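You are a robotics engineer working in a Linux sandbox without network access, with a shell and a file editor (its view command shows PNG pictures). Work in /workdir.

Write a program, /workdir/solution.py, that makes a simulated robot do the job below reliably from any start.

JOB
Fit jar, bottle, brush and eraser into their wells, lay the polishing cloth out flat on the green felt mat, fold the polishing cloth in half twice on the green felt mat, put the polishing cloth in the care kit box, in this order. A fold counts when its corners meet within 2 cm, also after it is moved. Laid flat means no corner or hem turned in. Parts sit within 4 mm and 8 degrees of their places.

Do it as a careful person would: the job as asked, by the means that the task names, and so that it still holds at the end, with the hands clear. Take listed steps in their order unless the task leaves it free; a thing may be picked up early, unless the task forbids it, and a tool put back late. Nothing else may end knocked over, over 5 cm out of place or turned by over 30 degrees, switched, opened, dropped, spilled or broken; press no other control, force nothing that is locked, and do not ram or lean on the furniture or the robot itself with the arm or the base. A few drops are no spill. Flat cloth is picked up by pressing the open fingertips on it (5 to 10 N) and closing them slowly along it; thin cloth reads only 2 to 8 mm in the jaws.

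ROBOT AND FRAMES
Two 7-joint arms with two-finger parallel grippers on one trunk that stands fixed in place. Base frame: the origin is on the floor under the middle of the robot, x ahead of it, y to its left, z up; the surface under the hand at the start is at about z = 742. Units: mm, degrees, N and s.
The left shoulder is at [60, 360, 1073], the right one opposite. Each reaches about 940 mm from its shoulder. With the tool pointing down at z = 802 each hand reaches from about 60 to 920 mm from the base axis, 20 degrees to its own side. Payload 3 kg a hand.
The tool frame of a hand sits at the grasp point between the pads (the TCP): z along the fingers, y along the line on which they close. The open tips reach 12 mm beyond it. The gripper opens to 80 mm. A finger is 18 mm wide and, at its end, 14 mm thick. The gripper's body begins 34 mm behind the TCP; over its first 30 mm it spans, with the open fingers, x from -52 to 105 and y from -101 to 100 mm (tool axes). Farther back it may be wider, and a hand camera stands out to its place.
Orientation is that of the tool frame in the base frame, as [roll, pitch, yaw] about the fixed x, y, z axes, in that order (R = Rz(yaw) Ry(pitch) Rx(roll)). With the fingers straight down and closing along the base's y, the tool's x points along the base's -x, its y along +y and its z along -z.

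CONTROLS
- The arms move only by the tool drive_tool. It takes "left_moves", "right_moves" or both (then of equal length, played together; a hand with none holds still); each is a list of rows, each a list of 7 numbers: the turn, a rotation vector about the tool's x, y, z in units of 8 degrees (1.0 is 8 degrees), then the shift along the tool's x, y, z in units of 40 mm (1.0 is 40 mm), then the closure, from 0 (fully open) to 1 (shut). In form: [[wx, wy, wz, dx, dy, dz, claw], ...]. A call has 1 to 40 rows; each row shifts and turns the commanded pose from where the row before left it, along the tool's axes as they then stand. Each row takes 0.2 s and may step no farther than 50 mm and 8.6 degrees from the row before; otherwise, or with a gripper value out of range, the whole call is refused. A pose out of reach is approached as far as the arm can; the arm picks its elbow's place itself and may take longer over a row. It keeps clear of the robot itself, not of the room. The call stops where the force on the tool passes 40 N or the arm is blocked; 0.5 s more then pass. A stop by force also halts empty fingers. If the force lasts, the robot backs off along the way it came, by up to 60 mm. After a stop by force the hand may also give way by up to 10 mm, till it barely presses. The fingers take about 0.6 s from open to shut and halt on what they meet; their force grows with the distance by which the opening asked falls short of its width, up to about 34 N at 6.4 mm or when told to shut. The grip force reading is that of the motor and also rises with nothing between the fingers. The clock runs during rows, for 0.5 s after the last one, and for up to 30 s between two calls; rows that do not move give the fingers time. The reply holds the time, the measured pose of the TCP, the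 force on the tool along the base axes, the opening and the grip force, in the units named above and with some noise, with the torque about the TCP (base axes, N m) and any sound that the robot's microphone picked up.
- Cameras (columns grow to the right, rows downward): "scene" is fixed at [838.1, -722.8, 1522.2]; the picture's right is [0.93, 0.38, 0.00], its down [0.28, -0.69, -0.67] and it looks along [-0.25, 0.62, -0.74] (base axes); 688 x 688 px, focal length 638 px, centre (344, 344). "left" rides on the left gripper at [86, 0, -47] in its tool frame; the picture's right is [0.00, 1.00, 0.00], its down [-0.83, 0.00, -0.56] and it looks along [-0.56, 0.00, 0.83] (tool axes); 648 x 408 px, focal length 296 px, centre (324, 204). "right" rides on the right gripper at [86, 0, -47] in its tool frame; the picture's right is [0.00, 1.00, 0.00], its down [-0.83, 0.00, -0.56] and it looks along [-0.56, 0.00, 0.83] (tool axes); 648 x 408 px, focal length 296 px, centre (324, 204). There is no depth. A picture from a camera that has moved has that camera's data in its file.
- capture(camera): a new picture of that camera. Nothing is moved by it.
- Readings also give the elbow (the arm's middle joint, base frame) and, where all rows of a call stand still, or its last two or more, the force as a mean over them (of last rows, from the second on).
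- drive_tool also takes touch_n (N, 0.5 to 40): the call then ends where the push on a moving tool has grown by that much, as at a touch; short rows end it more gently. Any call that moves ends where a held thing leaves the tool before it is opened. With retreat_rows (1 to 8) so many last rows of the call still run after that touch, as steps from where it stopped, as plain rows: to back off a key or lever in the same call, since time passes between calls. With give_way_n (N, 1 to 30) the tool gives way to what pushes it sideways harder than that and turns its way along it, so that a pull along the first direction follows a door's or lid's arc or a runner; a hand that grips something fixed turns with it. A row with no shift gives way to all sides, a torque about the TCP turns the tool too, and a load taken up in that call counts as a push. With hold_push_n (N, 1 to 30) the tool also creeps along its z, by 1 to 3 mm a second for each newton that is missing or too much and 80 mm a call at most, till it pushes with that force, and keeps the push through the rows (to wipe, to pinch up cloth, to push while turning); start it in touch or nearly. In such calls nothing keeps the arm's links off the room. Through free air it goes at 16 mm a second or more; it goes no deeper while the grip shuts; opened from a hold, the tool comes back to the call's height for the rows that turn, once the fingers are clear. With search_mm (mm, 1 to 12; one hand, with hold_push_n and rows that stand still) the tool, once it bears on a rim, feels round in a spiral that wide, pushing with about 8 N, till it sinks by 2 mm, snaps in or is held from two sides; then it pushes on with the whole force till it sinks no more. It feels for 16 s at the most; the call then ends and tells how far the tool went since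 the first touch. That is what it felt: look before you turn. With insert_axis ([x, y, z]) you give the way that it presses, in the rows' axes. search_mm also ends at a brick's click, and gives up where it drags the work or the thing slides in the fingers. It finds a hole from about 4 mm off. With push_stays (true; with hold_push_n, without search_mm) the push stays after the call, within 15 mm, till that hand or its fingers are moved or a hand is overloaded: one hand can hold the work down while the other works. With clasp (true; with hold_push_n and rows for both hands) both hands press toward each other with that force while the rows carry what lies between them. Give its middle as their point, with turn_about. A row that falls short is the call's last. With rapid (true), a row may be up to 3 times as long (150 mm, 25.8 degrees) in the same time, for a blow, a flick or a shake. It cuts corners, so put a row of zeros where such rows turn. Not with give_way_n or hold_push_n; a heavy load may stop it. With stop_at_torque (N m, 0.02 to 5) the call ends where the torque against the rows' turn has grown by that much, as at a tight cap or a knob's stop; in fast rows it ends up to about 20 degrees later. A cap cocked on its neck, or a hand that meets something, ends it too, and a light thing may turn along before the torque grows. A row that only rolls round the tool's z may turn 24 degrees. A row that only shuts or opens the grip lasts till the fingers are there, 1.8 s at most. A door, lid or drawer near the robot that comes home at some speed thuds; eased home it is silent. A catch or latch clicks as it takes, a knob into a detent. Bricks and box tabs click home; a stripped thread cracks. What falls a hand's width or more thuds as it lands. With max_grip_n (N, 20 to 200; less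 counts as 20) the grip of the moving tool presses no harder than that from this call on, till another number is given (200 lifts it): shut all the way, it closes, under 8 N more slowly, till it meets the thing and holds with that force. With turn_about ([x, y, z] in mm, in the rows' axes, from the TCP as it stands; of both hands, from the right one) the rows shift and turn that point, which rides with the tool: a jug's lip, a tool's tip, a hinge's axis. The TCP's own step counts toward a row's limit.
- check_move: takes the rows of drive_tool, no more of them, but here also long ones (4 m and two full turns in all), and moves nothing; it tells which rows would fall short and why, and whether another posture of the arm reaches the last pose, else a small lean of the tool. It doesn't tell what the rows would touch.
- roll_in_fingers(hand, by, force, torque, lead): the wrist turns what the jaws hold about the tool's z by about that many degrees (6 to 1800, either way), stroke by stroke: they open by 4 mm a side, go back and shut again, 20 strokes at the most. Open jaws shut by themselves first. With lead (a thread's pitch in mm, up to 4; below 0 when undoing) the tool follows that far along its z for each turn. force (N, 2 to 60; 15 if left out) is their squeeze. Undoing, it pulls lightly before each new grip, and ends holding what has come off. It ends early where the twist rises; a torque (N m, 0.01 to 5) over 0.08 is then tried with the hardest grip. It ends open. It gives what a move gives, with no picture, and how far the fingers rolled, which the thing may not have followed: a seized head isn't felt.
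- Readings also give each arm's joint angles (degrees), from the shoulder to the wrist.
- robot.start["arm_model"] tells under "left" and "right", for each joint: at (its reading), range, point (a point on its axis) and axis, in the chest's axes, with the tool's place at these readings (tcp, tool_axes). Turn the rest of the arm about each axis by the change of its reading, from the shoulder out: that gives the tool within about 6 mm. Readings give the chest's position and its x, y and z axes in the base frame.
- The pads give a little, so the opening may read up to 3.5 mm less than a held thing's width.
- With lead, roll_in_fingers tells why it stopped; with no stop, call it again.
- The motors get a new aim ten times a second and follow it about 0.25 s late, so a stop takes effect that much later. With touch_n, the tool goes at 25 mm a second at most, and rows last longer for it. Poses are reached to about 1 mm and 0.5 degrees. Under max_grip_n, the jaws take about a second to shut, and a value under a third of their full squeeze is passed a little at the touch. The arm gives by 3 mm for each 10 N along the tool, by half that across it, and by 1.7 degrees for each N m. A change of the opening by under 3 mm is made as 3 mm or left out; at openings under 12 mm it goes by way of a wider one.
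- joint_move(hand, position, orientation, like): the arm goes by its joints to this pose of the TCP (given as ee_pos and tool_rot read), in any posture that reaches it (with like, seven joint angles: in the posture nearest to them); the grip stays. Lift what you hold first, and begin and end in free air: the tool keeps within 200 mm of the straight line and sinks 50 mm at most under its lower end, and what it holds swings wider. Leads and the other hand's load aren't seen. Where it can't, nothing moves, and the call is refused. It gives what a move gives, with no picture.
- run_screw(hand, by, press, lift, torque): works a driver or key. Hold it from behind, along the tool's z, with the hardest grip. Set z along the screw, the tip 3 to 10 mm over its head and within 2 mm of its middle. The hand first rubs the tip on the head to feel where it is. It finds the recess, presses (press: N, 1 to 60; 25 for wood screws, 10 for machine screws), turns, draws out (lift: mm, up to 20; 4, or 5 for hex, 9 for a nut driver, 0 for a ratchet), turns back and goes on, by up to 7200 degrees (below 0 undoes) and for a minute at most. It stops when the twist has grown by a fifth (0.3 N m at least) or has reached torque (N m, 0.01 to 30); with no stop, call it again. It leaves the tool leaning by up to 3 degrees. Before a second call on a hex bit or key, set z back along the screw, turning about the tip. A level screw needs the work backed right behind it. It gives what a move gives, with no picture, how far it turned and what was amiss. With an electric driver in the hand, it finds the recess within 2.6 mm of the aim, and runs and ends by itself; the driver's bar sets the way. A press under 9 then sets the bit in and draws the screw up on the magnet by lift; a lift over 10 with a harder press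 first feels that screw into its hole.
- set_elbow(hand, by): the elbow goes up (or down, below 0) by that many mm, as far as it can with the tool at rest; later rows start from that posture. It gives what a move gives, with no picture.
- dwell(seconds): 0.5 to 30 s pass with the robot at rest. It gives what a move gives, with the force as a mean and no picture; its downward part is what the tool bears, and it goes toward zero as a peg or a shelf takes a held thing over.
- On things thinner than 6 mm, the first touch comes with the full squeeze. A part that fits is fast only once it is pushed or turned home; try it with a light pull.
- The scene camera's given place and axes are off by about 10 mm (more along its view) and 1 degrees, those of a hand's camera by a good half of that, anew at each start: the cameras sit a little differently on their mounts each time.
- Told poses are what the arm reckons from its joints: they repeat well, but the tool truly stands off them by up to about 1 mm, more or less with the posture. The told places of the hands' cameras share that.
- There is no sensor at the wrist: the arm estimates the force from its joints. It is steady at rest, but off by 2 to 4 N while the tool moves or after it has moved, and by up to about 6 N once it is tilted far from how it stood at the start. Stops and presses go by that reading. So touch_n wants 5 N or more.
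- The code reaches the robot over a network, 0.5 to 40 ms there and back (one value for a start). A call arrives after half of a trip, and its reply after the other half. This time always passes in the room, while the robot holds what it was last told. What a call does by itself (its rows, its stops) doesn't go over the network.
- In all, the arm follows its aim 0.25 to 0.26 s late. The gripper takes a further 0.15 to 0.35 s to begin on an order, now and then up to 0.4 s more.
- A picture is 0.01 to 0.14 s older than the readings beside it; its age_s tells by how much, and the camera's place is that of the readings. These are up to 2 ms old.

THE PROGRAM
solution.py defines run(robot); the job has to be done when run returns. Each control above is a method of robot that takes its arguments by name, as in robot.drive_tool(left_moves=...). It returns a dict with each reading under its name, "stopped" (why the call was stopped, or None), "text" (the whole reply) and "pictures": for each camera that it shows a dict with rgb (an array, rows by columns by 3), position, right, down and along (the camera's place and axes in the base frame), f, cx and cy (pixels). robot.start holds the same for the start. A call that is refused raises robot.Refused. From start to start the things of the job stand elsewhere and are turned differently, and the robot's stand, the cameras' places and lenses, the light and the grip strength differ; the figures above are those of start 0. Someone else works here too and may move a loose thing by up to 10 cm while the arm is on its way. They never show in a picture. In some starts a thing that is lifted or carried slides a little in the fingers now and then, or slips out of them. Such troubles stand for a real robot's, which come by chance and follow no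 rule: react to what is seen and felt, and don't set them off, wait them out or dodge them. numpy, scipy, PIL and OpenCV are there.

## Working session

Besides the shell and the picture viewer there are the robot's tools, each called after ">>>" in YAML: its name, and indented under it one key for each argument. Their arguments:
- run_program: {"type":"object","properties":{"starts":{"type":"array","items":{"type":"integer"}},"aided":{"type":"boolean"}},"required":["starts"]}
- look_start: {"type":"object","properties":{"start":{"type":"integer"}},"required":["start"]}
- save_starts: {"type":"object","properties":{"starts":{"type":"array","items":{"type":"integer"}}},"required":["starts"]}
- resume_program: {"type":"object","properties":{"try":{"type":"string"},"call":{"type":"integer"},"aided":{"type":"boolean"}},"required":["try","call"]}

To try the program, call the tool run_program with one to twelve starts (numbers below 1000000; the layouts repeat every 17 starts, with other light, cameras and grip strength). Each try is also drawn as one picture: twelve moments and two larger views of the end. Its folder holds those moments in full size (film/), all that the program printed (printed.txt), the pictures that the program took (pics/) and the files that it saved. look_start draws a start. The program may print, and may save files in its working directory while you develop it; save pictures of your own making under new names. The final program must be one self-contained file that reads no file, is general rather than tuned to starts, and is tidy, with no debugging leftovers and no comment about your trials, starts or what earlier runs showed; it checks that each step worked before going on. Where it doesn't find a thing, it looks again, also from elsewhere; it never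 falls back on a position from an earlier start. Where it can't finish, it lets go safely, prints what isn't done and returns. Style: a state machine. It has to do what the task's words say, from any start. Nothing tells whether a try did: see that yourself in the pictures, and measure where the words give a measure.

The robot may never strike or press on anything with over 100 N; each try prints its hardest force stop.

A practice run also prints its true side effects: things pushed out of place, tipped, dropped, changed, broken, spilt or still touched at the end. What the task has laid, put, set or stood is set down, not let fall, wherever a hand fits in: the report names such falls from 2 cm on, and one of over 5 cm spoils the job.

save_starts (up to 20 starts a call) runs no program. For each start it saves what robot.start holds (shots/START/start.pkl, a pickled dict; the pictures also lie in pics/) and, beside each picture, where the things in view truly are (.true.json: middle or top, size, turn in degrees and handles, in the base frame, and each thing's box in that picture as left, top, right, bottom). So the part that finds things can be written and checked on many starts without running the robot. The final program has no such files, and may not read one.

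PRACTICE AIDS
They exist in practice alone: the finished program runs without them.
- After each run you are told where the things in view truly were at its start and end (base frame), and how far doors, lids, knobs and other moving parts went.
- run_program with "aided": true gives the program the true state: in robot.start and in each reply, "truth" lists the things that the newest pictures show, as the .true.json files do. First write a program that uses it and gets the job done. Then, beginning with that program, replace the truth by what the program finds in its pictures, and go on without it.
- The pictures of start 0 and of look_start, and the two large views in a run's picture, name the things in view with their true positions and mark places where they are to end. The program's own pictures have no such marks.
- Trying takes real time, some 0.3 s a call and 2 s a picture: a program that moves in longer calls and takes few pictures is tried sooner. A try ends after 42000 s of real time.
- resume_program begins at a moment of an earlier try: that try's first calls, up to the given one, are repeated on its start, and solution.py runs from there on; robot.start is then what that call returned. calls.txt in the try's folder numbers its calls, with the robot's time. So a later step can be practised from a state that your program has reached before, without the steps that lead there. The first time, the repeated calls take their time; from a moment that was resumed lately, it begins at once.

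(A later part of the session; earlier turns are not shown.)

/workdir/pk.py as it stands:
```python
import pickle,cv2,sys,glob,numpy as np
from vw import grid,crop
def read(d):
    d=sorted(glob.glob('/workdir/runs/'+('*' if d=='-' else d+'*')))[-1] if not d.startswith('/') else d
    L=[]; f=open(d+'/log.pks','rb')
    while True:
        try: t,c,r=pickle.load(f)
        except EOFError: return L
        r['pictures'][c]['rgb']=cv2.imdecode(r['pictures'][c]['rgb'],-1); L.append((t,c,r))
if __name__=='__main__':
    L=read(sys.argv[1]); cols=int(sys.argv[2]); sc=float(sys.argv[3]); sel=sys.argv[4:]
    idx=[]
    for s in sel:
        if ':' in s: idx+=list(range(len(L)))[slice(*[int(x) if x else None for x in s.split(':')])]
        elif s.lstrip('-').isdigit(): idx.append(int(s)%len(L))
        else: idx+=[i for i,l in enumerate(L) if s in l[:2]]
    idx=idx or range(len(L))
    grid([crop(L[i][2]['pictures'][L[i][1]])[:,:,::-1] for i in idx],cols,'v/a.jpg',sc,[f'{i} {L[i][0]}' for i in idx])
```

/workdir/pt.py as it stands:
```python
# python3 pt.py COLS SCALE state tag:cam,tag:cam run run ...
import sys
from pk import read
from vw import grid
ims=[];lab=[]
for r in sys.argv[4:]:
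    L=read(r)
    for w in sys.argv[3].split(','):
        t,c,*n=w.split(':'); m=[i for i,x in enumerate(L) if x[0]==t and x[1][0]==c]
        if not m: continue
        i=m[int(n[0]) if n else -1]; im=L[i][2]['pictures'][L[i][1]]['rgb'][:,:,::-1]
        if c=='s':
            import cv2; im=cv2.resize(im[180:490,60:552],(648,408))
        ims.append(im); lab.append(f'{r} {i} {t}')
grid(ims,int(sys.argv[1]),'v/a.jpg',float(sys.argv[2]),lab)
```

>>> run_program:
  starts: [124,125,127,213,216,212,220,109,111,112,117,119]
  aided: true

```text
start 124: the program ran to its end; ended at 574 s after 410 calls; force stops 0; side effects: none; picture: runs/098_start124/film.png
truly, at the start (base frame, mm): shoe cream jar middle [588.0, 87.0, 763.0], turned 40.0 degrees; sole wash bottle middle [768.0, -9.0, 788.0], turned -25.0 degrees; polish brush middle [497.0, -53.0, 760.0], turned 88.0 degrees; suede eraser middle [638.0, 172.0, 758.0], turned -173.0 degrees; polishing cloth middle [704.0, 321.0, 753.0], its own corners [[604.0, 415.0, 744.0], [526.0, 306.0, 743.0], [809.0, 261.0, 743.0], [877.0, 352.0, 747.0]], 39% lying open; green felt mat top [710.0, 35.0, 742.0], turned 90.0 degrees; care kit box top [616.0, -270.0, 746.0], turned -90.0 degrees; care kit box middle [655.0, -270.0, 755.0], turned -90.0 degrees; number one cube middle [580.0, 590.0, 754.0], turned -96.0 degrees; harbour style block middle [642.0, 595.0, 754.0], turned -87.0 degrees; sale header middle [780.0, 610.0, 781.0], turned -90.0 degrees; header rack middle [780.0, 610.0, 750.0], turned -90.0 degrees; dune style block middle [580.0, 680.0, 754.0], turned -90.0 degrees; number zero cube middle [642.0, 680.0, 754.0], turned -82.0 degrees
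truly, at the end (base frame, mm): shoe cream jar middle [756.0, -205.0, 771.0], turned 36.0 degrees; sole wash bottle middle [757.0, -263.0, 796.0], turned -26.0 degrees; polish brush middle [773.0, -329.0, 768.0], turned 89.0 degrees; suede eraser middle [733.0, -329.0, 766.0], turned 90.0 degrees; polishing cloth middle [693.0, -44.0, 747.0], its own corners [[562.0, 41.0, 743.0], [836.0, -10.0, 743.0], [847.0, -11.0, 745.0], [574.0, 44.0, 744.0]], 46% lying open; green felt mat top [710.0, 35.0, 742.0], turned 90.0 degrees; care kit box top [615.0, -270.0, 746.0], turned -90.0 degrees; number one cube middle [580.0, 590.0, 754.0], turned -96.0 degrees; harbour style block middle [642.0, 595.0, 754.0], turned -87.0 degrees; dune style block middle [580.0, 680.0, 754.0], turned -90.0 degrees; care kit box middle [654.0, -270.0, 755.0], turned -90.0 degrees; number zero cube middle [642.0, 680.0, 754.0], turned -82.0 degrees; meadow style block middle [704.0, 680.0, 754.0], turned -88.0 degrees
inspect_part smooth_cloth smooth_cloth centre_cloth fold_once fold_twice VARIANT 124 slide 0 A
fold_twice VARIANT 124 slide 0 B
smooth_cloth smooth_cloth smooth_cloth smooth_cloth smooth_cloth smooth_cloth smooth_cloth smooth_cloth smooth_cloth smooth_cloth Stopped: study_cloth does not succeed.
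Not done: lay the cloth flat, fold it once, fold it a second time, put it in the box.

start 125: the program ran to its end; ended at 436 s after 321 calls; force stops 0; side effects: none; picture: runs/098_start125/film.png
truly, at the start (base frame, mm): shoe cream jar middle [612.0, 60.0, 763.0], turned 175.0 degrees; sole wash bottle middle [605.0, -69.0, 788.0], turned 27.0 degrees; polish brush middle [724.0, -10.0, 760.0], turned 103.0 degrees; suede eraser middle [579.0, -191.0, 758.0], turned 137.0 degrees; polishing cloth middle [695.0, 201.0, 753.0], its own corners [[602.0, 300.0, 744.0], [516.0, 198.0, 743.0], [795.0, 133.0, 743.0], [871.0, 219.0, 750.0]], 39% lying open; green felt mat top [710.0, -65.0, 742.0], turned 90.0 degrees; care kit box top [616.0, -370.0, 746.0], turned -90.0 degrees; care kit box middle [655.0, -370.0, 755.0], turned -90.0 degrees; number one cube middle [580.0, 490.0, 754.0], turned -96.0 degrees; harbour style block middle [642.0, 495.0, 754.0], turned -87.0 degrees; sale header middle [780.0, 510.0, 781.0], turned -90.0 degrees; header rack middle [780.0, 510.0, 750.0], turned -90.0 degrees
truly, at the end (base frame, mm): shoe cream jar middle [757.0, -304.0, 771.0], turned 170.0 degrees; sole wash bottle middle [758.0, -362.0, 796.0], turned 27.0 degrees; polish brush middle [773.0, -428.0, 768.0], turned 90.0 degrees; suede eraser middle [735.0, -427.0, 766.0], turned -90.0 degrees; polishing cloth middle [598.0, 4.0, 747.0], its own corners [[690.0, 66.0, 744.0], [671.0, 71.0, 748.0], [677.0, 66.0, 749.0], [661.0, 73.0, 743.0]], 28% lying open; green felt mat top [710.0, -65.0, 742.0], turned 90.0 degrees; care kit box top [616.0, -370.0, 746.0], turned -90.0 degrees; number one cube middle [580.0, 490.0, 754.0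], turned -96.0 degrees; dune style block middle [580.0, 580.0, 754.0], turned -90.0 degrees; harbour style block middle [642.0, 495.0, 754.0], turned -87.0 degrees; number zero cube middle [642.0, 580.0, 754.0], turned -82.0 degrees; care kit box middle [655.0, -370.0, 755.0], turned -90.0 degrees; meadow style block middle [704.0, 580.0, 754.0], turned -88.0 degrees; sale header middle [780.0, 510.0, 781.0], turned -90.0 degrees; header rack middle [780.0, 510.0, 750.0], turned -90.0 degrees
inspect_part smooth_cloth smooth_cloth centre_cloth fold_once fold_twice VARIANT 125 slide 1 A
fold_twice VARIANT 125 slide 1 B
fold_twice VARIANT 125 slide 1 D
Not done: put it in the box.

start 127: the program ran to its end; ended at 491 s after 352 calls; force stops 0; side effects: none; picture: runs/098_start127/film.png
truly, at the start (base frame, mm): shoe cream jar middle [708.0, 9.0, 763.0], turned -91.0 degrees; sole wash bottle middle [650.0, 120.0, 788.0], turned -131.0 degrees; polish brush middle [580.0, 39.0, 760.0], turned 120.0 degrees; suede eraser middle [791.0, -45.0, 758.0], turned 76.0 degrees; polishing cloth middle [785.0, 337.0, 753.0], its own corners [[663.0, 399.0, 744.0], [617.0, 274.0, 743.0], [902.0, 307.0, 743.0], [945.0, 411.0, 750.0]], 39% lying open; green felt mat top [760.0, 35.0, 742.0], turned 90.0 degrees; care kit box top [666.0, -270.0, 746.0], turned -90.0 degrees; care kit box middle [705.0, -270.0, 755.0], turned -90.0 degrees
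truly, at the end (base frame, mm): shoe cream jar middle [808.0, -204.0, 771.0], turned -91.0 degrees; sole wash bottle middle [807.0, -262.0, 796.0], turned -131.0 degrees; polish brush middle [822.0, -328.0, 768.0], turned 90.0 degrees; suede eraser middle [785.0, -328.0, 766.0], turned 90.0 degrees; polishing cloth middle [659.0, 91.0, 747.0], its own corners [[514.0, 239.0, 741.0], [534.0, 14.0, 741.0], [763.0, -84.0, 743.0], [818.0, 221.0, 743.0]], 85% lying open; green felt mat top [760.0, 35.0, 742.0], turned 90.0 degrees; care kit box top [666.0, -270.0, 746.0], turned -90.0 degrees; care kit box middle [705.0, -270.0, 755.0], turned -90.0 degrees
smooth_cloth smooth_cloth smooth_cloth free_corner smooth_cloth smooth_cloth free_corner smooth_cloth smooth_cloth free_corner smooth_cloth smooth_cloth smooth_cloth free_corner Stopped: study_cloth does not succeed.
Not done: lay the cloth flat, fold it once, fold it a second time, put it in the box.

start 213: the program ran to its end; ended at 494 s after 346 calls; force stops 0; side effects: none; picture: runs/098_start213/film.png
truly, at the start (base frame, mm): shoe cream jar middle [517.0, 17.0, 763.0], turned 84.0 degrees; sole wash bottle middle [618.0, -121.0, 788.0], turned 137.0 degrees; polish brush middle [494.0, -106.0, 760.0], turned -112.0 degrees; suede eraser middle [749.0, -63.0, 758.0], turned -33.0 degrees; polishing cloth middle [725.0, 167.0, 753.0], its own corners [[631.0, 265.0, 744.0], [546.0, 163.0, 743.0], [826.0, 99.0, 743.0], [900.0, 189.0, 748.0]], 39% lying open; green felt mat top [710.0, -115.0, 742.0], turned 90.0 degrees; care kit box top [616.0, -420.0, 746.0], turned -90.0 degrees; number one cube middle [580.0, 440.0, 754.0], turned -96.0 degrees; harbour style block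 middle [642.0, 445.0, 754.0], turned -87.0 degrees; care kit box middle [655.0, -420.0, 755.0], turned -90.0 degrees; sale header middle [780.0, 460.0, 781.0], turned -90.0 degrees; dune style block middle [580.0, 530.0, 754.0], turned -90.0 degrees; number zero cube middle [642.0, 530.0, 754.0], turned -82.0 degrees; header rack middle [780.0, 460.0, 750.0], turned -90.0 degrees; meadow style block middle [704.0, 530.0, 754.0], turned -88.0 degrees
truly, at the end (base frame, mm): shoe cream jar middle [758.0, -353.0, 771.0], turned 84.0 degrees; sole wash bottle middle [757.0, -413.0, 796.0], turned 137.0 degrees; polish brush middle [773.0, -476.0, 768.0], turned -90.0 degrees; suede eraser middle [735.0, -477.0, 766.0], turned -90.0 degrees; polishing cloth middle [679.0, 6.0, 747.0], its own corners [[526.0, 17.0, 743.0], [814.0, 84.0, 744.0], [809.0, 79.0, 745.0], [526.0, 15.0, 745.0]], 45% lying open; green felt mat top [710.0, -115.0, 742.0], turned 90.0 degrees; care kit box top [616.0, -420.0, 746.0], turned -90.0 degrees; number one cube middle [580.0, 440.0, 754.0], turned -96.0 degrees; dune style block middle [580.0, 530.0, 754.0], turned -90.0 degrees; harbour style block middle [642.0, 445.0, 754.0], turned -87.0 degrees; number zero cube middle [642.0, 530.0, 754.0], turned -82.0 degrees; care kit box middle [655.0, -420.0, 755.0], turned -90.0 degrees; meadow style block middle [704.0, 530.0, 754.0], turned -88.0 degrees; sale header middle [780.0, 460.0, 781.0], turned -90.0 degrees; header rack middle [780.0, 460.0, 750.0], turned -90.0 degrees
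inspect_part smooth_cloth smooth_cloth centre_cloth fold_once fold_twice VARIANT 213 slide 1 B
smooth_cloth smooth_cloth smooth_cloth smooth_cloth smooth_cloth smooth_cloth smooth_cloth smooth_cloth smooth_cloth smooth_cloth Stopped: study_cloth does not succeed.
Not done: lay the cloth flat, fold it once, fold it a second time, put it in the box.

start 216: the program ran to its end; ended at 540 s after 375 calls; force stops 0; side effects: none; picture: runs/098_start216/film.png
truly, at the start (base frame, mm): shoe cream jar middle [666.0, 25.0, 763.0], turned -87.0 degrees; sole wash bottle middle [520.0, -205.0, 788.0], turned 9.0 degrees; polish brush middle [651.0, -115.0, 760.0], turned 160.0 degrees; suede eraser middle [566.0, -117.0, 758.0], turned -175.0 degrees; polishing cloth middle [714.0, 209.0, 753.0], its own corners [[621.0, 310.0, 744.0], [534.0, 209.0, 743.0], [813.0, 140.0, 743.0], [889.0, 227.0, 749.0]], 39% lying open; green felt mat top [710.0, -65.0, 742.0], turned 90.0 degrees; care kit box top [616.0, -370.0, 746.0], turned -90.0 degrees; care kit box middle [655.0, -370.0, 755.0], turned -90.0 degrees; number one cube middle [580.0, 490.0, 754.0], turned -96.0 degrees; harbour style block middle [642.0, 495.0, 754.0], turned -87.0 degrees
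truly, at the end (base frame, mm): shoe cream jar middle [757.0, -304.0, 771.0], turned -87.0 degrees; sole wash bottle middle [758.0, -363.0, 796.0], turned 9.0 degrees; polish brush middle [773.0, -427.0, 768.0], turned -89.0 degrees; suede eraser middle [735.0, -428.0, 766.0], turned 90.0 degrees; polishing cloth middle [666.0, 199.0, 748.0], its own corners [[511.0, 197.0, 743.0], [799.0, 266.0, 745.0], [778.0, 307.0, 743.0], [525.0, 210.0, 745.0]], 46% lying open; green felt mat top [710.0, -65.0, 742.0], turned 90.0 degrees; care kit box top [616.0, -370.0, 746.0], turned -90.0 degrees; number one cube middle [580.0, 490.0, 754.0], turned -96.0 degrees; dune style block middle [580.0, 580.0, 754.0], turned -90.0 degrees; harbour style block middle [642.0, 495.0, 754.0], turned -87.0 degrees; number zero cube middle [642.0, 580.0, 754.0], turned -82.0 degrees; care kit box middle [655.0, -370.0, 755.0], turned -90.0 degrees; meadow style block middle [704.0, 580.0, 754.0], turned -88.0 degrees; sale header middle [780.0, 510.0, 781.0], turned -90.0 degrees; header rack middle [780.0, 510.0, 750.0], turned -90.0 degrees
smooth_cloth smooth_cloth centre_cloth fold_once fold_twice VARIANT 216 slide 0 D
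fold_twice VARIANT 216 slide 0 A
smooth_cloth smooth_cloth smooth_cloth smooth_cloth smooth_cloth smooth_cloth smooth_cloth smooth_cloth smooth_cloth smooth_cloth Stopped: study_cloth does not succeed.
Not done: lay the cloth flat, fold it once, fold it a second time, put it in the box.

start 212: the program ran to its end; ended at 538 s after 380 calls; force stops 0; side effects: none; picture: runs/098_start212/film.png
truly, at the start (base frame, mm): shoe cream jar middle [708.0, 9.0, 763.0], turned -91.0 degrees; sole wash bottle middle [650.0, 121.0, 788.0], turned -131.0 degrees; polish brush middle [580.0, 39.0, 760.0], turned 120.0 degrees; suede eraser middle [791.0, -45.0, 758.0], turned 76.0 degrees; polishing cloth middle [785.0, 337.0, 753.0], its own corners [[663.0, 399.0, 744.0], [617.0, 274.0, 743.0], [902.0, 307.0, 743.0], [945.0, 412.0, 750.0]], 39% lying open; green felt mat top [760.0, 35.0, 742.0], turned 90.0 degrees; care kit box top [666.0, -270.0, 746.0], turned -90.0 degrees; care kit box middle [705.0, -270.0, 755.0], turned -90.0 degrees; number one cube middle [630.0, 590.0, 754.0], turned -96.0 degrees; harbour style block middle [692.0, 595.0, 754.0], turned -87.0 degrees
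truly, at the end (base frame, mm): shoe cream jar middle [808.0, -204.0, 771.0], turned -91.0 degrees; sole wash bottle middle [807.0, -261.0, 796.0], turned -131.0 degrees; polish brush middle [824.0, -328.0, 768.0], turned 90.0 degrees; suede eraser middle [785.0, -328.0, 766.0], turned 90.0 degrees; polishing cloth middle [735.0, -37.0, 748.0], its own corners [[604.0, 43.0, 743.0], [872.0, -2.0, 743.0], [887.0, 17.0, 743.0], [604.0, 40.0, 745.0]], 47% lying open; green felt mat top [760.0, 35.0, 742.0], turned 90.0 degrees; care kit box top [666.0, -270.0, 746.0], turned -90.0 degrees; care kit box middle [705.0, -270.0, 755.0], turned -90.0 degrees
smooth_cloth smooth_cloth centre_cloth fold_once fold_twice VARIANT 212 slide 1 D
fold_twice VARIANT 212 slide 1 A
smooth_cloth smooth_cloth smooth_cloth smooth_cloth smooth_cloth smooth_cloth smooth_cloth smooth_cloth smooth_cloth smooth_cloth Stopped: study_cloth does not succeed.
Not done: lay the cloth flat, fold it once, fold it a second time, put it in the box.

start 220: the program ran to its end; ended at 412 s after 304 calls; force stops 0; side effects: none; picture: runs/098_start220/film.png
truly, at the start (base frame, mm): shoe cream jar middle [576.0, -161.0, 763.0], turned -24.0 degrees; sole wash bottle middle [564.0, -26.0, 788.0], turned 89.0 degrees; polish brush middle [755.0, -20.0, 760.0], turned 97.0 degrees; suede eraser middle [730.0, -127.0, 758.0], turned -45.0 degrees; polishing cloth middle [741.0, 130.0, 753.0], its own corners [[636.0, 217.0, 744.0], [563.0, 106.0, 743.0], [849.0, 75.0, 743.0], [914.0, 169.0, 750.0]], 39% lying open; green felt mat top [710.0, -65.0, 742.0], turned 90.0 degrees; care kit box top [616.0, -370.0, 746.0], turned -90.0 degrees; care kit box middle [655.0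, -370.0, 755.0], turned -90.0 degrees; number one cube middle [580.0, 490.0, 754.0], turned -96.0 degrees; harbour style block middle [642.0, 495.0, 754.0], turned -87.0 degrees; sale header middle [780.0, 510.0, 781.0], turned -90.0 degrees; dune style block middle [580.0, 580.0, 754.0], turned -90.0 degrees
truly, at the end (base frame, mm): shoe cream jar middle [756.0, -304.0, 771.0], turned -21.0 degrees; sole wash bottle middle [757.0, -361.0, 796.0], turned 89.0 degrees; polish brush middle [773.0, -428.0, 768.0], turned 90.0 degrees; suede eraser middle [735.0, -428.0, 766.0], turned -90.0 degrees; polishing cloth middle [576.0, -19.0, 750.0], its own corners [[663.0, 40.0, 744.0], [677.0, 7.0, 745.0], [649.0, 44.0, 746.0], [636.0, 59.0, 743.0]], 28% lying open; green felt mat top [710.0, -65.0, 742.0], turned 90.0 degrees; care kit box top [616.0, -370.0, 746.0], turned -90.0 degrees; number one cube middle [580.0, 490.0, 754.0], turned -96.0 degrees; dune style block middle [580.0, 580.0, 754.0], turned -90.0 degrees; harbour style block middle [642.0, 495.0, 754.0], turned -87.0 degrees; number zero cube middle [642.0, 580.0, 754.0], turned -82.0 degrees; care kit box middle [655.0, -370.0, 755.0], turned -90.0 degrees; meadow style block middle [704.0, 580.0, 754.0], turned -88.0 degrees; sale header middle [780.0, 510.0, 781.0], turned -90.0 degrees; header rack middle [780.0, 510.0, 750.0], turned -90.0 degrees
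inspect_part smooth_cloth smooth_cloth centre_cloth fold_once fold_twice VARIANT 220 slide 0 A
fold_twice VARIANT 220 slide 0 B
fold_twice VARIANT 220 slide 0 D
Not done: put it in the box.

start 109: the program ran to its end; ended at 479 s after 343 calls; force stops 0; side effects: none; picture: runs/098_start109/film.png
truly, at the start (base frame, mm): shoe cream jar middle [579.0, 15.0, 763.0], turned 118.0 degrees; sole wash bottle middle [666.0, -116.0, 788.0], turned -130.0 degrees; polish brush middle [592.0, -187.0, 760.0], turned 101.0 degrees; suede eraser middle [764.0, -23.0, 758.0], turned 144.0 degrees; polishing cloth middle [734.0, 223.0, 753.0], its own corners [[632.0, 314.0, 744.0], [555.0, 205.0, 743.0], [839.0, 164.0, 743.0], [907.0, 257.0, 749.0]], 39% lying open; green felt mat top [710.0, -65.0, 742.0], turned 90.0 degrees; care kit box top [616.0, -370.0, 746.0], turned -90.0 degrees; care kit box middle [655.0, -370.0, 755.0], turned -90.0 degrees; number one cube middle [580.0, 490.0, 754.0], turned -96.0 degrees
truly, at the end (base frame, mm): shoe cream jar middle [757.0, -305.0, 771.0], turned 117.0 degrees; sole wash bottle middle [758.0, -362.0, 796.0], turned -130.0 degrees; polish brush middle [774.0, -428.0, 768.0], turned 90.0 degrees; suede eraser middle [735.0, -427.0, 766.0], turned 90.0 degrees; polishing cloth middle [669.0, 213.0, 746.0], its own corners [[506.0, 234.0, 743.0], [802.0, 300.0, 743.0], [803.0, 306.0, 745.0], [509.0, 229.0, 745.0]], 48% lying open; green felt mat top [710.0, -65.0, 742.0], turned 90.0 degrees; care kit box top [616.0, -370.0, 746.0], turned -90.0 degrees; number one cube middle [580.0, 490.0, 754.0], turned -96.0 degrees; dune style block middle [580.0, 580.0, 754.0], turned -90.0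 degrees; harbour style block middle [642.0, 495.0, 754.0], turned -87.0 degrees; number zero cube middle [642.0, 580.0, 754.0], turned -82.0 degrees; care kit box middle [655.0, -370.0, 755.0], turned -90.0 degrees; meadow style block middle [704.0, 580.0, 754.0], turned -88.0 degrees; sale header middle [780.0, 510.0, 781.0], turned -90.0 degrees; header rack middle [780.0, 510.0, 750.0], turned -90.0 degrees
smooth_cloth smooth_cloth centre_cloth fold_once fold_twice VARIANT 109 slide 1 A
smooth_cloth smooth_cloth smooth_cloth smooth_cloth smooth_cloth smooth_cloth smooth_cloth smooth_cloth smooth_cloth smooth_cloth Stopped: study_cloth does not succeed.
Not done: lay the cloth flat, fold it once, fold it a second time, put it in the box.

start 111: the program ran to its end; ended at 559 s after 401 calls; force stops 0; side effects: none; picture: runs/098_start111/film.png
truly, at the start (base frame, mm): shoe cream jar middle [517.0, 16.0, 763.0], turned 84.0 degrees; sole wash bottle middle [618.0, -121.0, 788.0], turned 137.0 degrees; polish brush middle [494.0, -106.0, 760.0], turned -112.0 degrees; suede eraser middle [749.0, -63.0, 758.0], turned -34.0 degrees; polishing cloth middle [725.0, 167.0, 753.0], its own corners [[631.0, 264.0, 744.0], [546.0, 163.0, 743.0], [826.0, 99.0, 743.0], [900.0, 189.0, 748.0]], 39% lying open; green felt mat top [710.0, -115.0, 742.0], turned 90.0 degrees; care kit box top [616.0, -420.0, 746.0], turned -90.0 degrees; care kit box middle [655.0, -420.0, 755.0], turned -90.0 degrees; harbour style block middle [642.0, 445.0, 754.0], turned -87.0 degrees; number one cube middle [580.0, 440.0, 754.0], turned -96.0 degrees; sale header middle [780.0, 460.0, 781.0], turned -90.0 degrees; header rack middle [780.0, 460.0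, 750.0], turned -90.0 degrees
truly, at the end (base frame, mm): shoe cream jar middle [758.0, -353.0, 771.0], turned 85.0 degrees; sole wash bottle middle [758.0, -412.0, 796.0], turned 137.0 degrees; polish brush middle [774.0, -479.0, 768.0], turned -90.0 degrees; suede eraser middle [736.0, -478.0, 766.0], turned -90.0 degrees; polishing cloth middle [673.0, -186.0, 746.0], its own corners [[529.0, -107.0, 743.0], [823.0, -132.0, 744.0], [817.0, -107.0, 743.0], [525.0, -116.0, 747.0]], 51% lying open; green felt mat top [710.0, -115.0, 742.0], turned 90.0 degrees; care kit box top [616.0, -420.0, 746.0], turned -90.0 degrees; number one cube middle [580.0, 440.0, 754.0], turned -96.0 degrees; harbour style block middle [642.0, 445.0, 754.0], turned -87.0 degrees; care kit box middle [655.0, -420.0, 755.0], turned -90.0 degrees; meadow style block middle [704.0, 530.0, 754.0], turned -88.0 degrees; sale header middle [780.0, 460.0, 781.0], turned -90.0 degrees; header rack middle [780.0, 460.0, 750.0], turned -90.0 degrees
inspect_part smooth_cloth smooth_cloth centre_cloth fold_once fold_twice VARIANT 111 slide 0 B
fold_twice VARIANT 111 slide 0 D
smooth_cloth smooth_cloth smooth_cloth smooth_cloth smooth_cloth smooth_cloth smooth_cloth smooth_cloth smooth_cloth smooth_cloth Stopped: study_cloth does not succeed.
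Not done: lay the cloth flat, fold it once, fold it a second time, put it in the box.

start 112: the program ran to its end; ended at 472 s after 337 calls; force stops 0; side effects: none; picture: runs/098_start112/film.png
truly, at the start (base frame, mm): shoe cream jar middle [736.0, -103.0, 763.0], turned 54.0 degrees; sole wash bottle middle [649.0, -152.0, 788.0], turned -33.0 degrees; polish brush middle [583.0, -143.0, 760.0], turned -86.0 degrees; suede eraser middle [587.0, -61.0, 758.0], turned -165.0 degrees; polishing cloth middle [727.0, 243.0, 753.0], its own corners [[623.0, 332.0, 744.0], [550.0, 220.0, 743.0], [834.0, 187.0, 743.0], [899.0, 279.0, 749.0]], 39% lying open; green felt mat top [710.0, -15.0, 742.0], turned 90.0 degrees; care kit box top [616.0, -320.0, 746.0], turned -90.0 degrees; care kit box middle [655.0, -320.0, 755.0], turned -90.0 degrees; number one cube middle [580.0, 540.0, 754.0], turned -96.0 degrees; harbour style block middle [642.0, 545.0, 754.0], turned -87.0 degrees; sale header middle [780.0, 560.0, 781.0], turned -90.0 degrees; header rack middle [780.0, 560.0, 750.0], turned -90.0 degrees
truly, at the end (base frame, mm): shoe cream jar middle [758.0, -253.0, 771.0], turned 54.0 degrees; sole wash bottle middle [758.0, -312.0, 796.0], turned -33.0 degrees; polish brush middle [773.0, -378.0, 768.0], turned -91.0 degrees; suede eraser middle [735.0, -377.0, 766.0], turned 89.0 degrees; polishing cloth middle [661.0, 23.0, 747.0], its own corners [[509.0, 53.0, 743.0], [806.0, 83.0, 744.0], [791.0, 92.0, 745.0], [509.0, 48.0, 745.0]], 45% lying open; green felt mat top [710.0, -15.0, 742.0], turned 90.0 degrees; care kit box top [616.0, -320.0, 746.0], turned -90.0 degrees; number one cube middle [580.0, 540.0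, 754.0], turned -96.0 degrees; harbour style block middle [642.0, 545.0, 754.0], turned -87.0 degrees; dune style block middle [580.0, 630.0, 754.0], turned -90.0 degrees; care kit box middle [655.0, -320.0, 755.0], turned -90.0 degrees; number zero cube middle [642.0, 630.0, 754.0], turned -82.0 degrees; meadow style block middle [704.0, 630.0, 754.0], turned -88.0 degrees; sale header middle [780.0, 560.0, 781.0], turned -90.0 degrees
smooth_cloth smooth_cloth centre_cloth fold_once fold_twice VARIANT 112 slide 1 B
smooth_cloth smooth_cloth smooth_cloth smooth_cloth smooth_cloth smooth_cloth smooth_cloth smooth_cloth smooth_cloth smooth_cloth Stopped: study_cloth does not succeed.
Not done: lay the cloth flat, fold it once, fold it a second time, put it in the box.

start 117: the program ran to its end; ended at 400 s after 291 calls; force stops 0; side effects: none; picture: runs/098_start117/film.png
truly, at the start (base frame, mm): shoe cream jar middle [718.0, -70.0, 763.0], turned -51.0 degrees; sole wash bottle middle [577.0, 77.0, 788.0], turned -21.0 degrees; polish brush middle [578.0, -12.0, 760.0], turned -5.0 degrees; suede eraser middle [709.0, 53.0, 758.0], turned -177.0 degrees; polishing cloth middle [725.0, 266.0, 753.0], its own corners [[624.0, 358.0, 744.0], [546.0, 250.0, 743.0], [830.0, 207.0, 743.0], [899.0, 296.0, 750.0]], 39% lying open; green felt mat top [710.0, 35.0, 742.0], turned 90.0 degrees; care kit box top [616.0, -270.0, 746.0], turned -90.0 degrees; care kit box middle [655.0, -270.0, 755.0], turned -90.0 degrees; number one cube middle [580.0, 590.0, 754.0], turned -96.0 degrees; harbour style block middle [642.0, 595.0, 754.0], turned -87.0 degrees; sale header middle [780.0, 610.0, 781.0], turned -90.0 degrees; dune style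 block middle [580.0, 680.0, 754.0], turned -90.0 degrees; header rack middle [780.0, 610.0, 750.0], turned -90.0 degrees; number zero cube middle [642.0, 680.0, 754.0], turned -82.0 degrees; meadow style block middle [704.0, 680.0, 754.0], turned -88.0 degrees
truly, at the end (base frame, mm): shoe cream jar middle [757.0, -205.0, 771.0], turned -51.0 degrees; sole wash bottle middle [757.0, -263.0, 796.0], turned -19.0 degrees; polish brush middle [774.0, -329.0, 768.0], turned 90.0 degrees; suede eraser middle [735.0, -329.0, 766.0], turned 90.0 degrees; polishing cloth middle [578.0, 6.0, 749.0], its own corners [[654.0, 48.0, 743.0], [693.0, 42.0, 744.0], [668.0, 68.0, 743.0], [617.0, 90.0, 744.0]], 33% lying open; green felt mat top [710.0, 35.0, 742.0], turned 90.0 degrees; care kit box top [616.0, -270.0, 746.0], turned -90.0 degrees; number one cube middle [580.0, 590.0, 754.0], turned -96.0 degrees; harbour style block middle [642.0, 595.0, 754.0], turned -87.0 degrees; dune style block middle [580.0, 680.0, 754.0], turned -90.0 degrees; care kit box middle [655.0, -270.0, 755.0], turned -90.0 degrees; number zero cube middle [642.0, 680.0, 754.0], turned -82.0 degrees
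smooth_cloth smooth_cloth centre_cloth fold_once fold_twice VARIANT 117 slide 0 D
fold_twice VARIANT 117 slide 0 A
fold_twice VARIANT 117 slide 0 B
Not done: put it in the box.

start 119: the program ran to its end; ended at 525 s after 363 calls; force stops 0; side effects: none; picture: runs/098_start119/film.png
truly, at the start (base frame, mm): shoe cream jar middle [779.0, 175.0, 763.0], turned 117.0 degrees; sole wash bottle middle [700.0, -106.0, 788.0], turned -44.0 degrees; polish brush middle [730.0, 13.0, 760.0], turned -164.0 degrees; suede eraser middle [550.0, 39.0, 758.0], turned -73.0 degrees; polishing cloth middle [722.0, 337.0, 753.0], its own corners [[606.0, 411.0, 744.0], [550.0, 291.0, 743.0], [836.0, 297.0, 743.0], [887.0, 400.0, 749.0]], 40% lying open; green felt mat top [710.0, 35.0, 742.0], turned 90.0 degrees; care kit box top [616.0, -270.0, 746.0], turned -90.0 degrees; care kit box middle [655.0, -270.0, 755.0], turned -90.0 degrees; number one cube middle [580.0, 590.0, 754.0], turned -96.0 degrees
truly, at the end (base frame, mm): shoe cream jar middle [757.0, -204.0, 771.0], turned 137.0 degrees; sole wash bottle middle [758.0, -261.0, 796.0], turned -43.0 degrees; polish brush middle [773.0, -327.0, 768.0], turned -91.0 degrees; suede eraser middle [736.0, -328.0, 766.0], turned -90.0 degrees; polishing cloth middle [699.0, -33.0, 746.0], its own corners [[579.0, 64.0, 743.0], [851.0, -25.0, 745.0], [845.0, 18.0, 743.0], [575.0, 57.0, 747.0]], 48% lying open; green felt mat top [710.0, 35.0, 742.0], turned 90.0 degrees; care kit box top [616.0, -270.0, 746.0], turned -90.0 degrees; care kit box middle [655.0, -270.0, 755.0], turned -90.0 degrees
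stand_part inspect_part smooth_cloth smooth_cloth centre_cloth fold_once fold_twice VARIANT 119 slide 1 D
smooth_cloth smooth_cloth smooth_cloth smooth_cloth smooth_cloth smooth_cloth smooth_cloth smooth_cloth smooth_cloth smooth_cloth Stopped: study_cloth does not succeed.
Not done: lay the cloth flat, fold it once, fold it a second time, put it in the box.
```

```bash
cd /workdir; for d in runs/098*; do echo $d $(grep -o "slide ." $d/printed.txt | head -1); grep "%%" $d/trace.txt | sed 's/ *%% //; s/\.0 / /; s/, /,/g; s/\[ */[/g' | cut -c1-100; done
```

```text
runs/098_start109 slide 1
startA B 0 T 0 top 762 o [56.1,56.3] g [0,0] f [-1,0] T-B [-7  5] [-5  3]
gather B 36 T 39 top 767 o [21.8,21.6] g [0,0] f [22,19] T-B [-7  1] [-7  4]
loose B 38 T 43 top 769 o [5.2,12.4] g [1,18] f [3,3] T-B [-4 -8] [-6  5]
loose15 B 39 T 44 top 783 o [5.2,12.0] g [1,17] f [-1,0] T-B [-3 -7] [-5  4]
shut B 40 T 45 top 783 o [4.0,12.0] g [17,17] f [0,0] T-B [-3 -7] [-5  5]
lift B 73 T 78 top 818 o [4.0,12.0] g [17,17] f [-1,0] T-B [-3 -6] [-5  4]
undone B 44 T 34 top 768 o [71.8,71.6] g [0,0] f [-1,1] T-B [-7 -13] [5 0]
runs/098_start111 slide 0
startB B -1 T -1 top 762 o [57.0,57.0] g [0,0] f [0,0] T-B [-8  4] [-5  3]
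gather B 39 T 44 top 766 o [12.2,12.9] g [6,6] f [20,20] T-B [-5  1] [-7  3]
shut B 38 T 42 top 769 o [3.5,3.1] g [22,23] f [2,0] T-B [-5  3] [-6  2]
lift B 78 T 84 top 817 o [3.5,3.1] g [22,22] f [0,-3] T-B [-3  5] [-6  3]
undone B 45 T 40 top 767 o [72.4,72.1] g [0,0] f [0,-1] T-B [-3  3] [5 1]
startD B 45 T 40 top 767 o [57.0,57.0] g [0,0] f [0,-2] T-B [-3  3] [5 1]
gather B 62 T 60 top 766 o [21.3,21.0] g [0,0] f [20,18] T-B [1 0] [6 1]
shut B 71 T 69 top 771 o [3.5,3.1] g [11,9] f [5,4] T-B [1 -1] [6 2]
lift B 88 T 89 top 823 o [3.5,3.1] g [10,9] f [-1,-1] T-B [3 -1] [5 0]
undone B 64 T 64 top 770 o [72.1,72.1] g [0,0] f [0,-2] T-B [-1 -3] [3 2]
runs/098_start112 slide 1
startB B -1 T 0 top 762 o [56.6,56.0] g [0,0] f [3,1] T-B [-6  6] [-5  3]
gather B 40 T 46 top 767 o [12.9,11.8] g [5,4] f [23,17] T-B [-3  1] [-6  3]
shut B 21 T 39 top 768 o [2.8,3.6] g [16,16] f [2,2] T-B [8 3] [-7  2]
lift B 53 T 74 top 817 o [2.8,3.4] g [16,14] f [1,0] T-B [10  8] [-8  2]
undone B 48 T 55 top 763 o [72.2,72.2] g [0,0] f [1,0] T-B [2 1] [-2  2]
runs/098_start117 slide 0
startD B -2 T 0 top 762 o [57.0,57.0] g [0,0] f [-2,0] T-B [-6  8] [-5  3]
gather B 31 T 33 top 765 o [21.8,22.0] g [0,0] f [-1,-1] T-B [-6  7] [-5  3]
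shut B 40 T 45 top 767 o [3.5,3.5] g [21,20] f [4,5] T-B [-5  5] [-7  5]
lift B 81 T 88 top 818 o [3.5,3.0] g [21,21] f [-1,-1] T-B [-3  6] [-7  4]
undone B 31 T 51 top 765 o [72.2,71.5] g [0,0] f [-2,-1] T-B [8 9] [-9  5]
startA B 28 T 46 top 763 o [57.0,57.5] g [0,0] f [-2,0] T-B [6 8] [-9  5]
gather B 62 T 83 top 769 o [20.2,22.5] g [0,0] f [0,-1] T-B [5 7] [-13   4]
loose B 61 T 82 top 775 o [5.0,13.0] g [0,18] f [-2,-1] T-B [5 5] [-13   5]
loose15 B 61 T 83 top 787 o [5.0,13.0] g [0,17] f [-2,0] T-B [6 5] [-13   4]
shut B 61 T 83 top 787 o [3.0,13.0] g [21,18] f [-2,-1] T-B [6 5] [-13   4]
lift B 82 T 104 top 822 o [3.0,13.0] g [21,18] f [-4,-2] T-B [6 4] [-13   6]
undone B 42 T 40 top 766 o [72.2,72.0] g [0,0] f [-3,-1] T-B [-11  -5] [-6  4]
startB B 42 T 40 top 766 o [57.0,57.0] g [0,0] f [-1,0] T-B [-11  -5] [-6  4]
gather B 56 T 75 top 766 o [12.0,12.0] g [0,1] f [19,0] T-B [5 1] [-11   6]
shut B 51 T 69 top 769 o [3.0,4.5] g [3,6] f [-1,0] T-B [4 1] [-11   6]
lift B 70 T 88 top 819 o [3.0,4.5] g [3,6] f [-2,-1] T-B [4 1] [-11   7]
hang B 267 T 256 top 914 o [3.0,4.5] g [3,6] f [-1,-1] T-B [2 37] [-4  8]
runs/098_start119 slide 1
startD B 0 T 0 top 762 o [56.0,55.8] g [0,0] f [0,1] T-B [-7  3] [-5  3]
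gather B 34 T 38 top 768 o [20.6,20.5] g [1,1] f [22,17] T-B [-6  2] [-7  4]
shut B 42 T 44 top 768 o [4.3,3.7] g [8,9] f [6,2] T-B [-7 -3] [-6  4]
lift B 79 T 83 top 818 o [4.2,3.7] g [7,9] f [-1,0] T-B [-5 -2] [-6  4]
undone B 82 T 99 top 767 o [71.7,71.8] g [0,0] f [-1,-2] T-B [9 -6] [-4  2]
runs/098_start124 slide 0
startA B -1 T 0 top 762 o [57.0,57.0] g [0,0] f [1,-1] T-B [-7  3] [-6  3]
gather B 32 T 34 top 765 o [21.9,20.4] g [0,0] f [20,0] T-B [-8  2] [-7  4]
loose B 35 T 38 top 767 o [5.7,5.7] g [1,1] f [1,2] T-B [-6  3] [-6  5]
loose15 B 37 T 42 top 781 o [5.7,5.7] g [0,0] f [0,-2] T-B [-4  3] [-6  4]
shut B 46 T 46 top 782 o [3.6,3.0] g [20,20] f [0,-2] T-B [-3  3] [0 2]
lift B 80 T 82 top 817 o [3.6,3.0] g [20,21] f [0,-1] T-B [-2  2] [-1  2]
undone B 52 T 42 top 764 o [72.3,72.3] g [0,0] f [1,0] T-B [10  2] [22 -2]
startB B 60 T 57 top 767 o [57.0,57.0] g [0,0] f [1,0] T-B [15  2] [21  1]
gather B 84 T 103 top 776 o [12.0,10.8] g [0,8] f [17,17] T-B [24  2] [8 6]
shut B 89 T 115 top 796 o [0.0,3.6] g [6,19] f [1,0] T-B [23  0] [1 7]
lift B 131 T 159 top 843 o [0.0,3.6] g [6,20] f [1,0] T-B [24  1] [-1  7]
undone B 74 T 89 top 785 o [72.0,71.7] g [0,0] f [1,-2] T-B [19  0] [7 6]
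runs/098_start125 slide 1
startA B -2 T 0 top 762 o [56.5,57.0] g [0,0] f [-1,-2] T-B [-4  5] [-4  2]
gather B 35 T 39 top 767 o [21.5,21.2] g [2,1] f [18,19] T-B [-4  4] [-5  2]
loose B 34 T 40 top 768 o [6.2,5.5] g [2,2] f [-1,1] T-B [-2 -2] [-5  1]
loose15 B 38 T 44 top 780 o [6.2,5.0] g [2,0] f [-1,-2] T-B [-2 -1] [-5  0]
shut B 38 T 44 top 780 o [4.8,3.0] g [19,21] f [-1,-2] T-B [-2 -1] [-5  1]
lift B 72 T 78 top 816 o [4.8,3.0] g [19,22] f [-1,0] T-B [-2  0] [-5  1]
undone B 6 T 1 top 761 o [71.5,71.8] g [0,0] f [-1,0] T-B [-7 -2] [1 -1]
startB B 2 T -3 top 761 o [56.5,56.8] g [0,0] f [-1,0] T-B [-8 -3] [1 0]
gather B 46 T 43 top 767 o [13.2,10.0] g [5,6] f [18,18] T-B [-5 -3] [1 -2]
shut B 37 T 34 top 768 o [6.0,4.0] g [19,19] f [-1,2] T-B [-6 -3] [0 -3]
lift B 73 T 72 top 817 o [6.0,4.0] g [19,19] f [-1,0] T-B [-5 -3] [-1 -3]
undone B 34 T 22 top 764 o [72.0,72.0] g [0,0] f [-1,0] T-B [-4 -2] [11 -3]
startD B 31 T 17 top 765 o [57.0,57.0] g [0,0] f [-1,0] T-B [-4 -2] [13 -4]
gather B 66 T 48 top 765 o [21.2,21.0] g [1,1] f [18,20] T-B [-4 -4] [17 -8]
shut B 67 T 56 top 765 o [10.0,11.8] g [22,23] f [7,5] T-B [2 -7] [16 -11]
lift B 96 T 95 top 816 o [5.0,11.0] g [23,22] f [-1,0] T-B [14 -3] [18 -9]
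hang B 279 T 277 top 912 o [5.0,11.0] g [23,22] f [-1,0] T-B [-14  -2] [6 -12]
runs/098_start127
runs/098_start212 slide 1
startD B -1 T 0 top 762 o [57.0,57.0] g [0,0] f [-2,0] T-B [-6  5] [-4  3]
gather B 34 T 37 top 766 o [20.6,20.8] g [0,1] f [19,18] T-B [-5  5] [-5  3]
shut B 39 T 60 top 768 o [5.0,3.8] g [30,9] f [3,6] T-B [-5 -1] [-23  16]
lift B 77 T 100 top 817 o [5.0,3.5] g [30,9] f [0,0] T-B [-4  0] [-24  18]
undone B 62 T 39 top 764 o [72.3,71.5] g [0,0] f [-1,-1] T-B [-19  -6] [7 4]
startA B 55 T 32 top 764 o [57.0,56.6] g [0,0] f [-1,1] T-B [-19  -6] [7 4]
gather B 91 T 68 top 766 o [20.6,21.1] g [2,2] f [18,15] T-B [-19 -12] [7 2]
loose B 88 T 67 top 768 o [2.7,8.0] g [18,11] f [1,1] T-B [-15 -15] [9 2]
loose15 B 84 T 65 top 785 o [5.3,5.8] g [0,4] f [-2,0] T-B [-13 -16] [9 2]
shut B 82 T 65 top 785 o [2.7,4.6] g [19,19] f [-2,0] T-B [-12 -16] [8 0]
lift B 93 T 83 top 820 o [2.7,4.6] g [18,19] f [0,-2] T-B [-7 -11] [8 -2]
undone B 72 T 46 top 770 o [72.2,72.2] g [0,0] f [-1,-1] T-B [-19 -12] [11  2]
runs/098_start213 slide 1
startB B 0 T 0 top 762 o [56.8,56.8] g [0,0] f [-1,2] T-B [-6  6] [-3  2]
gather B 42 T 46 top 768 o [11.6,11.2] g [4,6] f [18,18] T-B [-4  3] [-5  3]
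shut B 38 T 41 top 769 o [3.4,3.4] g [23,19] f [-1,3] T-B [-4  0] [-4  1]
lift B 78 T 80 top 819 o [3.4,3.4] g [22,19] f [-1,-1] T-B [-4  1] [-3  2]
undone B 57 T 50 top 769 o [71.7,71.7] g [0,0] f [-1,1] T-B [-6  0] [4 0]
runs/098_start216 slide 0
startD B -1 T 0 top 762 o [56.9,57.2] g [0,0] f [-1,0] T-B [-6  5] [-4  2]
gather B 34 T 36 top 766 o [20.5,20.3] g [4,6] f [18,19] T-B [-6  5] [-5  3]
shut B 39 T 45 top 768 o [3.1,3.1] g [44,43] f [4,4] T-B [-5  1] [-8  6]
lift B 75 T 81 top 818 o [3.1,3.1] g [43,43] f [-1,0] T-B [-5  2] [-8  5]
undone B 45 T 40 top 762 o [71.8,71.8] g [0,0] f [0,-1] T-B [-9 -2] [-1  3]
startA B 45 T 40 top 762 o [56.7,56.7] g [0,0] f [-1,-1] T-B [-9 -2] [-1  3]
gather B 74 T 78 top 771 o [20.3,22.1] g [0,0] f [21,19] T-B [-4 -2] [-5  6]
loose B 72 T 76 top 769 o [4.4,4.7] g [0,0] f [-1,0] T-B [-4 -3] [-5  6]
loose15 B 72 T 78 top 782 o [4.4,4.7] g [0,0] f [-2,-2] T-B [-2 -3] [-5  6]
shut B 72 T 81 top 782 o [2.6,2.1] g [21,22] f [-2,0] T-B [1 -3] [-5  6]
lift B 71 T 96 top 817 o [2.6,2.1] g [22,22] f [-2,1] T-B [18  1] [-4  6]
undone B 53 T 43 top 773 o [72.0,72.3] g [0,0] f [-2,-2] T-B [-6 -2] [7 3]
runs/098_start220 slide 0
startA B 0 T 0 top 762 o [57.0,56.7] g [0,0] f [2,-1] T-B [-7  4] [-4  1]
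gather B 31 T 33 top 764 o [20.5,19.7] g [0,5] f [19,20] T-B [-7  3] [-6  2]
loose B 33 T 36 top 769 o [5.4,5.4] g [1,2] f [1,0] T-B [-6  4] [-6  2]
loose15 B 37 T 40 top 783 o [5.4,5.4] g [0,2] f [-1,-2] T-B [-5  3] [-5  2]
shut B 39 T 44 top 783 o [2.4,4.1] g [22,22] f [-1,1] T-B [-4  4] [-6  1]
lift B 69 T 72 top 817 o [2.4,4.1] g [22,23] f [2,-2] T-B [-5  4] [-5  2]
undone B 46 T 2 top 768 o [72.1,71.8] g [0,0] f [1,-2] T-B [-24  -5] [23 -7]
startB B 46 T 2 top 768 o [57.0,56.7] g [0,0] f [0,-2] T-B [-24  -5] [23 -7]
gather B 85 T 42 top 768 o [10.3,9.7] g [0,1] f [18,20] T-B [-26  -7] [21 -5]
shut B 80 T 38 top 770 o [3.5,4.6] g [22,22] f [2,0] T-B [-25  -7] [20 -6]
lift B 107 T 76 top 819 o [3.5,4.6] g [22,22] f [1,-1] T-B [-23  -5] [11 -1]
undone B 78 T 31 top 768 o [72.1,72.1] g [0,0] f [-1,-1] T-B [-40 -14] [12  1]
startD B 75 T 23 top 770 o [57.0,57.0] g [0,0] f [1,-1] T-B [-39 -19] [16  1]
gather B 103 T 45 top 771 o [20.8,22.1] g [0,0] f [0,-1] T-B [-39 -21] [23 -2]
shut B 106 T 52 top 773 o [3.8,3.2] g [36,36] f [8,4] T-B [-36 -28] [22 -3]
lift B 140 T 94 top 822 o [2.7,3.2] g [36,36] f [-1,-1] T-B [-30 -22] [21 -5]
hang B 271 T 254 top 918 o [2.7,3.0] g [36,36] f [-1,0] T-B [-20  16] [25 32]
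```

```bash
cd /workdir; grep "==\|cloth share" runs/098_start127/trace.txt | awk '/study_cloth/{c=1} c' | grep -v study_cloth | sed 's/(after.*//; s/\[\[.*TRUE/TRUE/' | paste - - | cut -c1-150; python3 pt.py 4 0.6 study_cloth:r:0,study_cloth:r:1,study_cloth:r:2,study_cloth:r:3,study_cloth:r:4,study_cloth:r:5,study_cloth:r:6,study_cloth:r:7,study_cloth:r:8,study_cloth:r:9,study_cloth:r:10,study_cloth:r:-1 098_start127
```

```text
   > cloth share 0.398 yaw 13.7 [782. 339.] TRUE ([133, 287, 113, 282, 256, 356], (0.39, 774.0))	== smooth_cloth  
   > cloth share 0.644 yaw -12.9 [756.   6.] TRUE ([95, 259, 183, 293, 306, 304], (0.64, 771.0))	== smooth_cloth  
   > cloth share 0.981 yaw 1.0 [737. 263.] TRUE ([287, 254, 306, 291, 413, 391], (0.95, 758.0))	== smooth_cloth  
   > cloth share 1.007 yaw -4.3 [736. 193.] TRUE ([260, 267, 303, 292, 419, 371], (0.99, 753.0))	== free_corner  
   > cloth share 0.854 yaw -4.1 [706. 171.] TRUE ([254, 188, 308, 297, 409, 309], (0.85, 776.0))	== smooth_cloth  
   > cloth share 0.942 yaw -12.5 [717. 113.] TRUE ([269, 220, 310, 298, 427, 338], (0.94, 778.0))	== smooth_cloth  
   > cloth share 1.014 yaw -0.3 [734. 264.] TRUE ([281, 270, 309, 296, 424, 392], (0.99, 755.0))	== free_corner  
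   > cloth share 0.828 yaw -0.7 [716. 245.] TRUE ([248, 187, 310, 298, 403, 310], (0.81, 778.0))	== smooth_cloth  
   > cloth share 0.828 yaw 33.0 [648.  37.] TRUE ([243, 205, 286, 297, 390, 326], (0.82, 775.0))	== smooth_cloth  
   > cloth share 0.994 yaw 4.2 [643. 249.] TRUE ([280, 259, 310, 301, 423, 388], (0.99, 755.0))	== free_corner  
   > cloth share 0.791 yaw -0.4 [624. 217.] TRUE ([233, 192, 310, 300, 396, 310], (0.77, 776.0))	== smooth_cloth  
   > cloth share 0.860 yaw 6.6 [683.  55.] TRUE ([239, 215, 312, 303, 417, 316], (0.86, 777.0))	== smooth_cloth  
   > cloth share 0.975 yaw -3.8 [683. 251.] TRUE ([283, 241, 308, 303, 421, 378], (0.96, 761.0))	== smooth_cloth  
   > cloth share 1.016 yaw -5.4 [700. 116.] TRUE ([264, 270, 309, 298, 432, 371], (1.0, 751.0))	== free_corner  Traceback (most recent call last):
  File "/workdir/pt.py", line 11, in <module>
    i=m[int(n[0]) if n else -1]; im=L[i][2]['pictures'][L[i][1]]['rgb'][:,:,::-1]
      ~^^^^^^^^^^^^^^^^^^^^^^^^
IndexError: list index out of range
```

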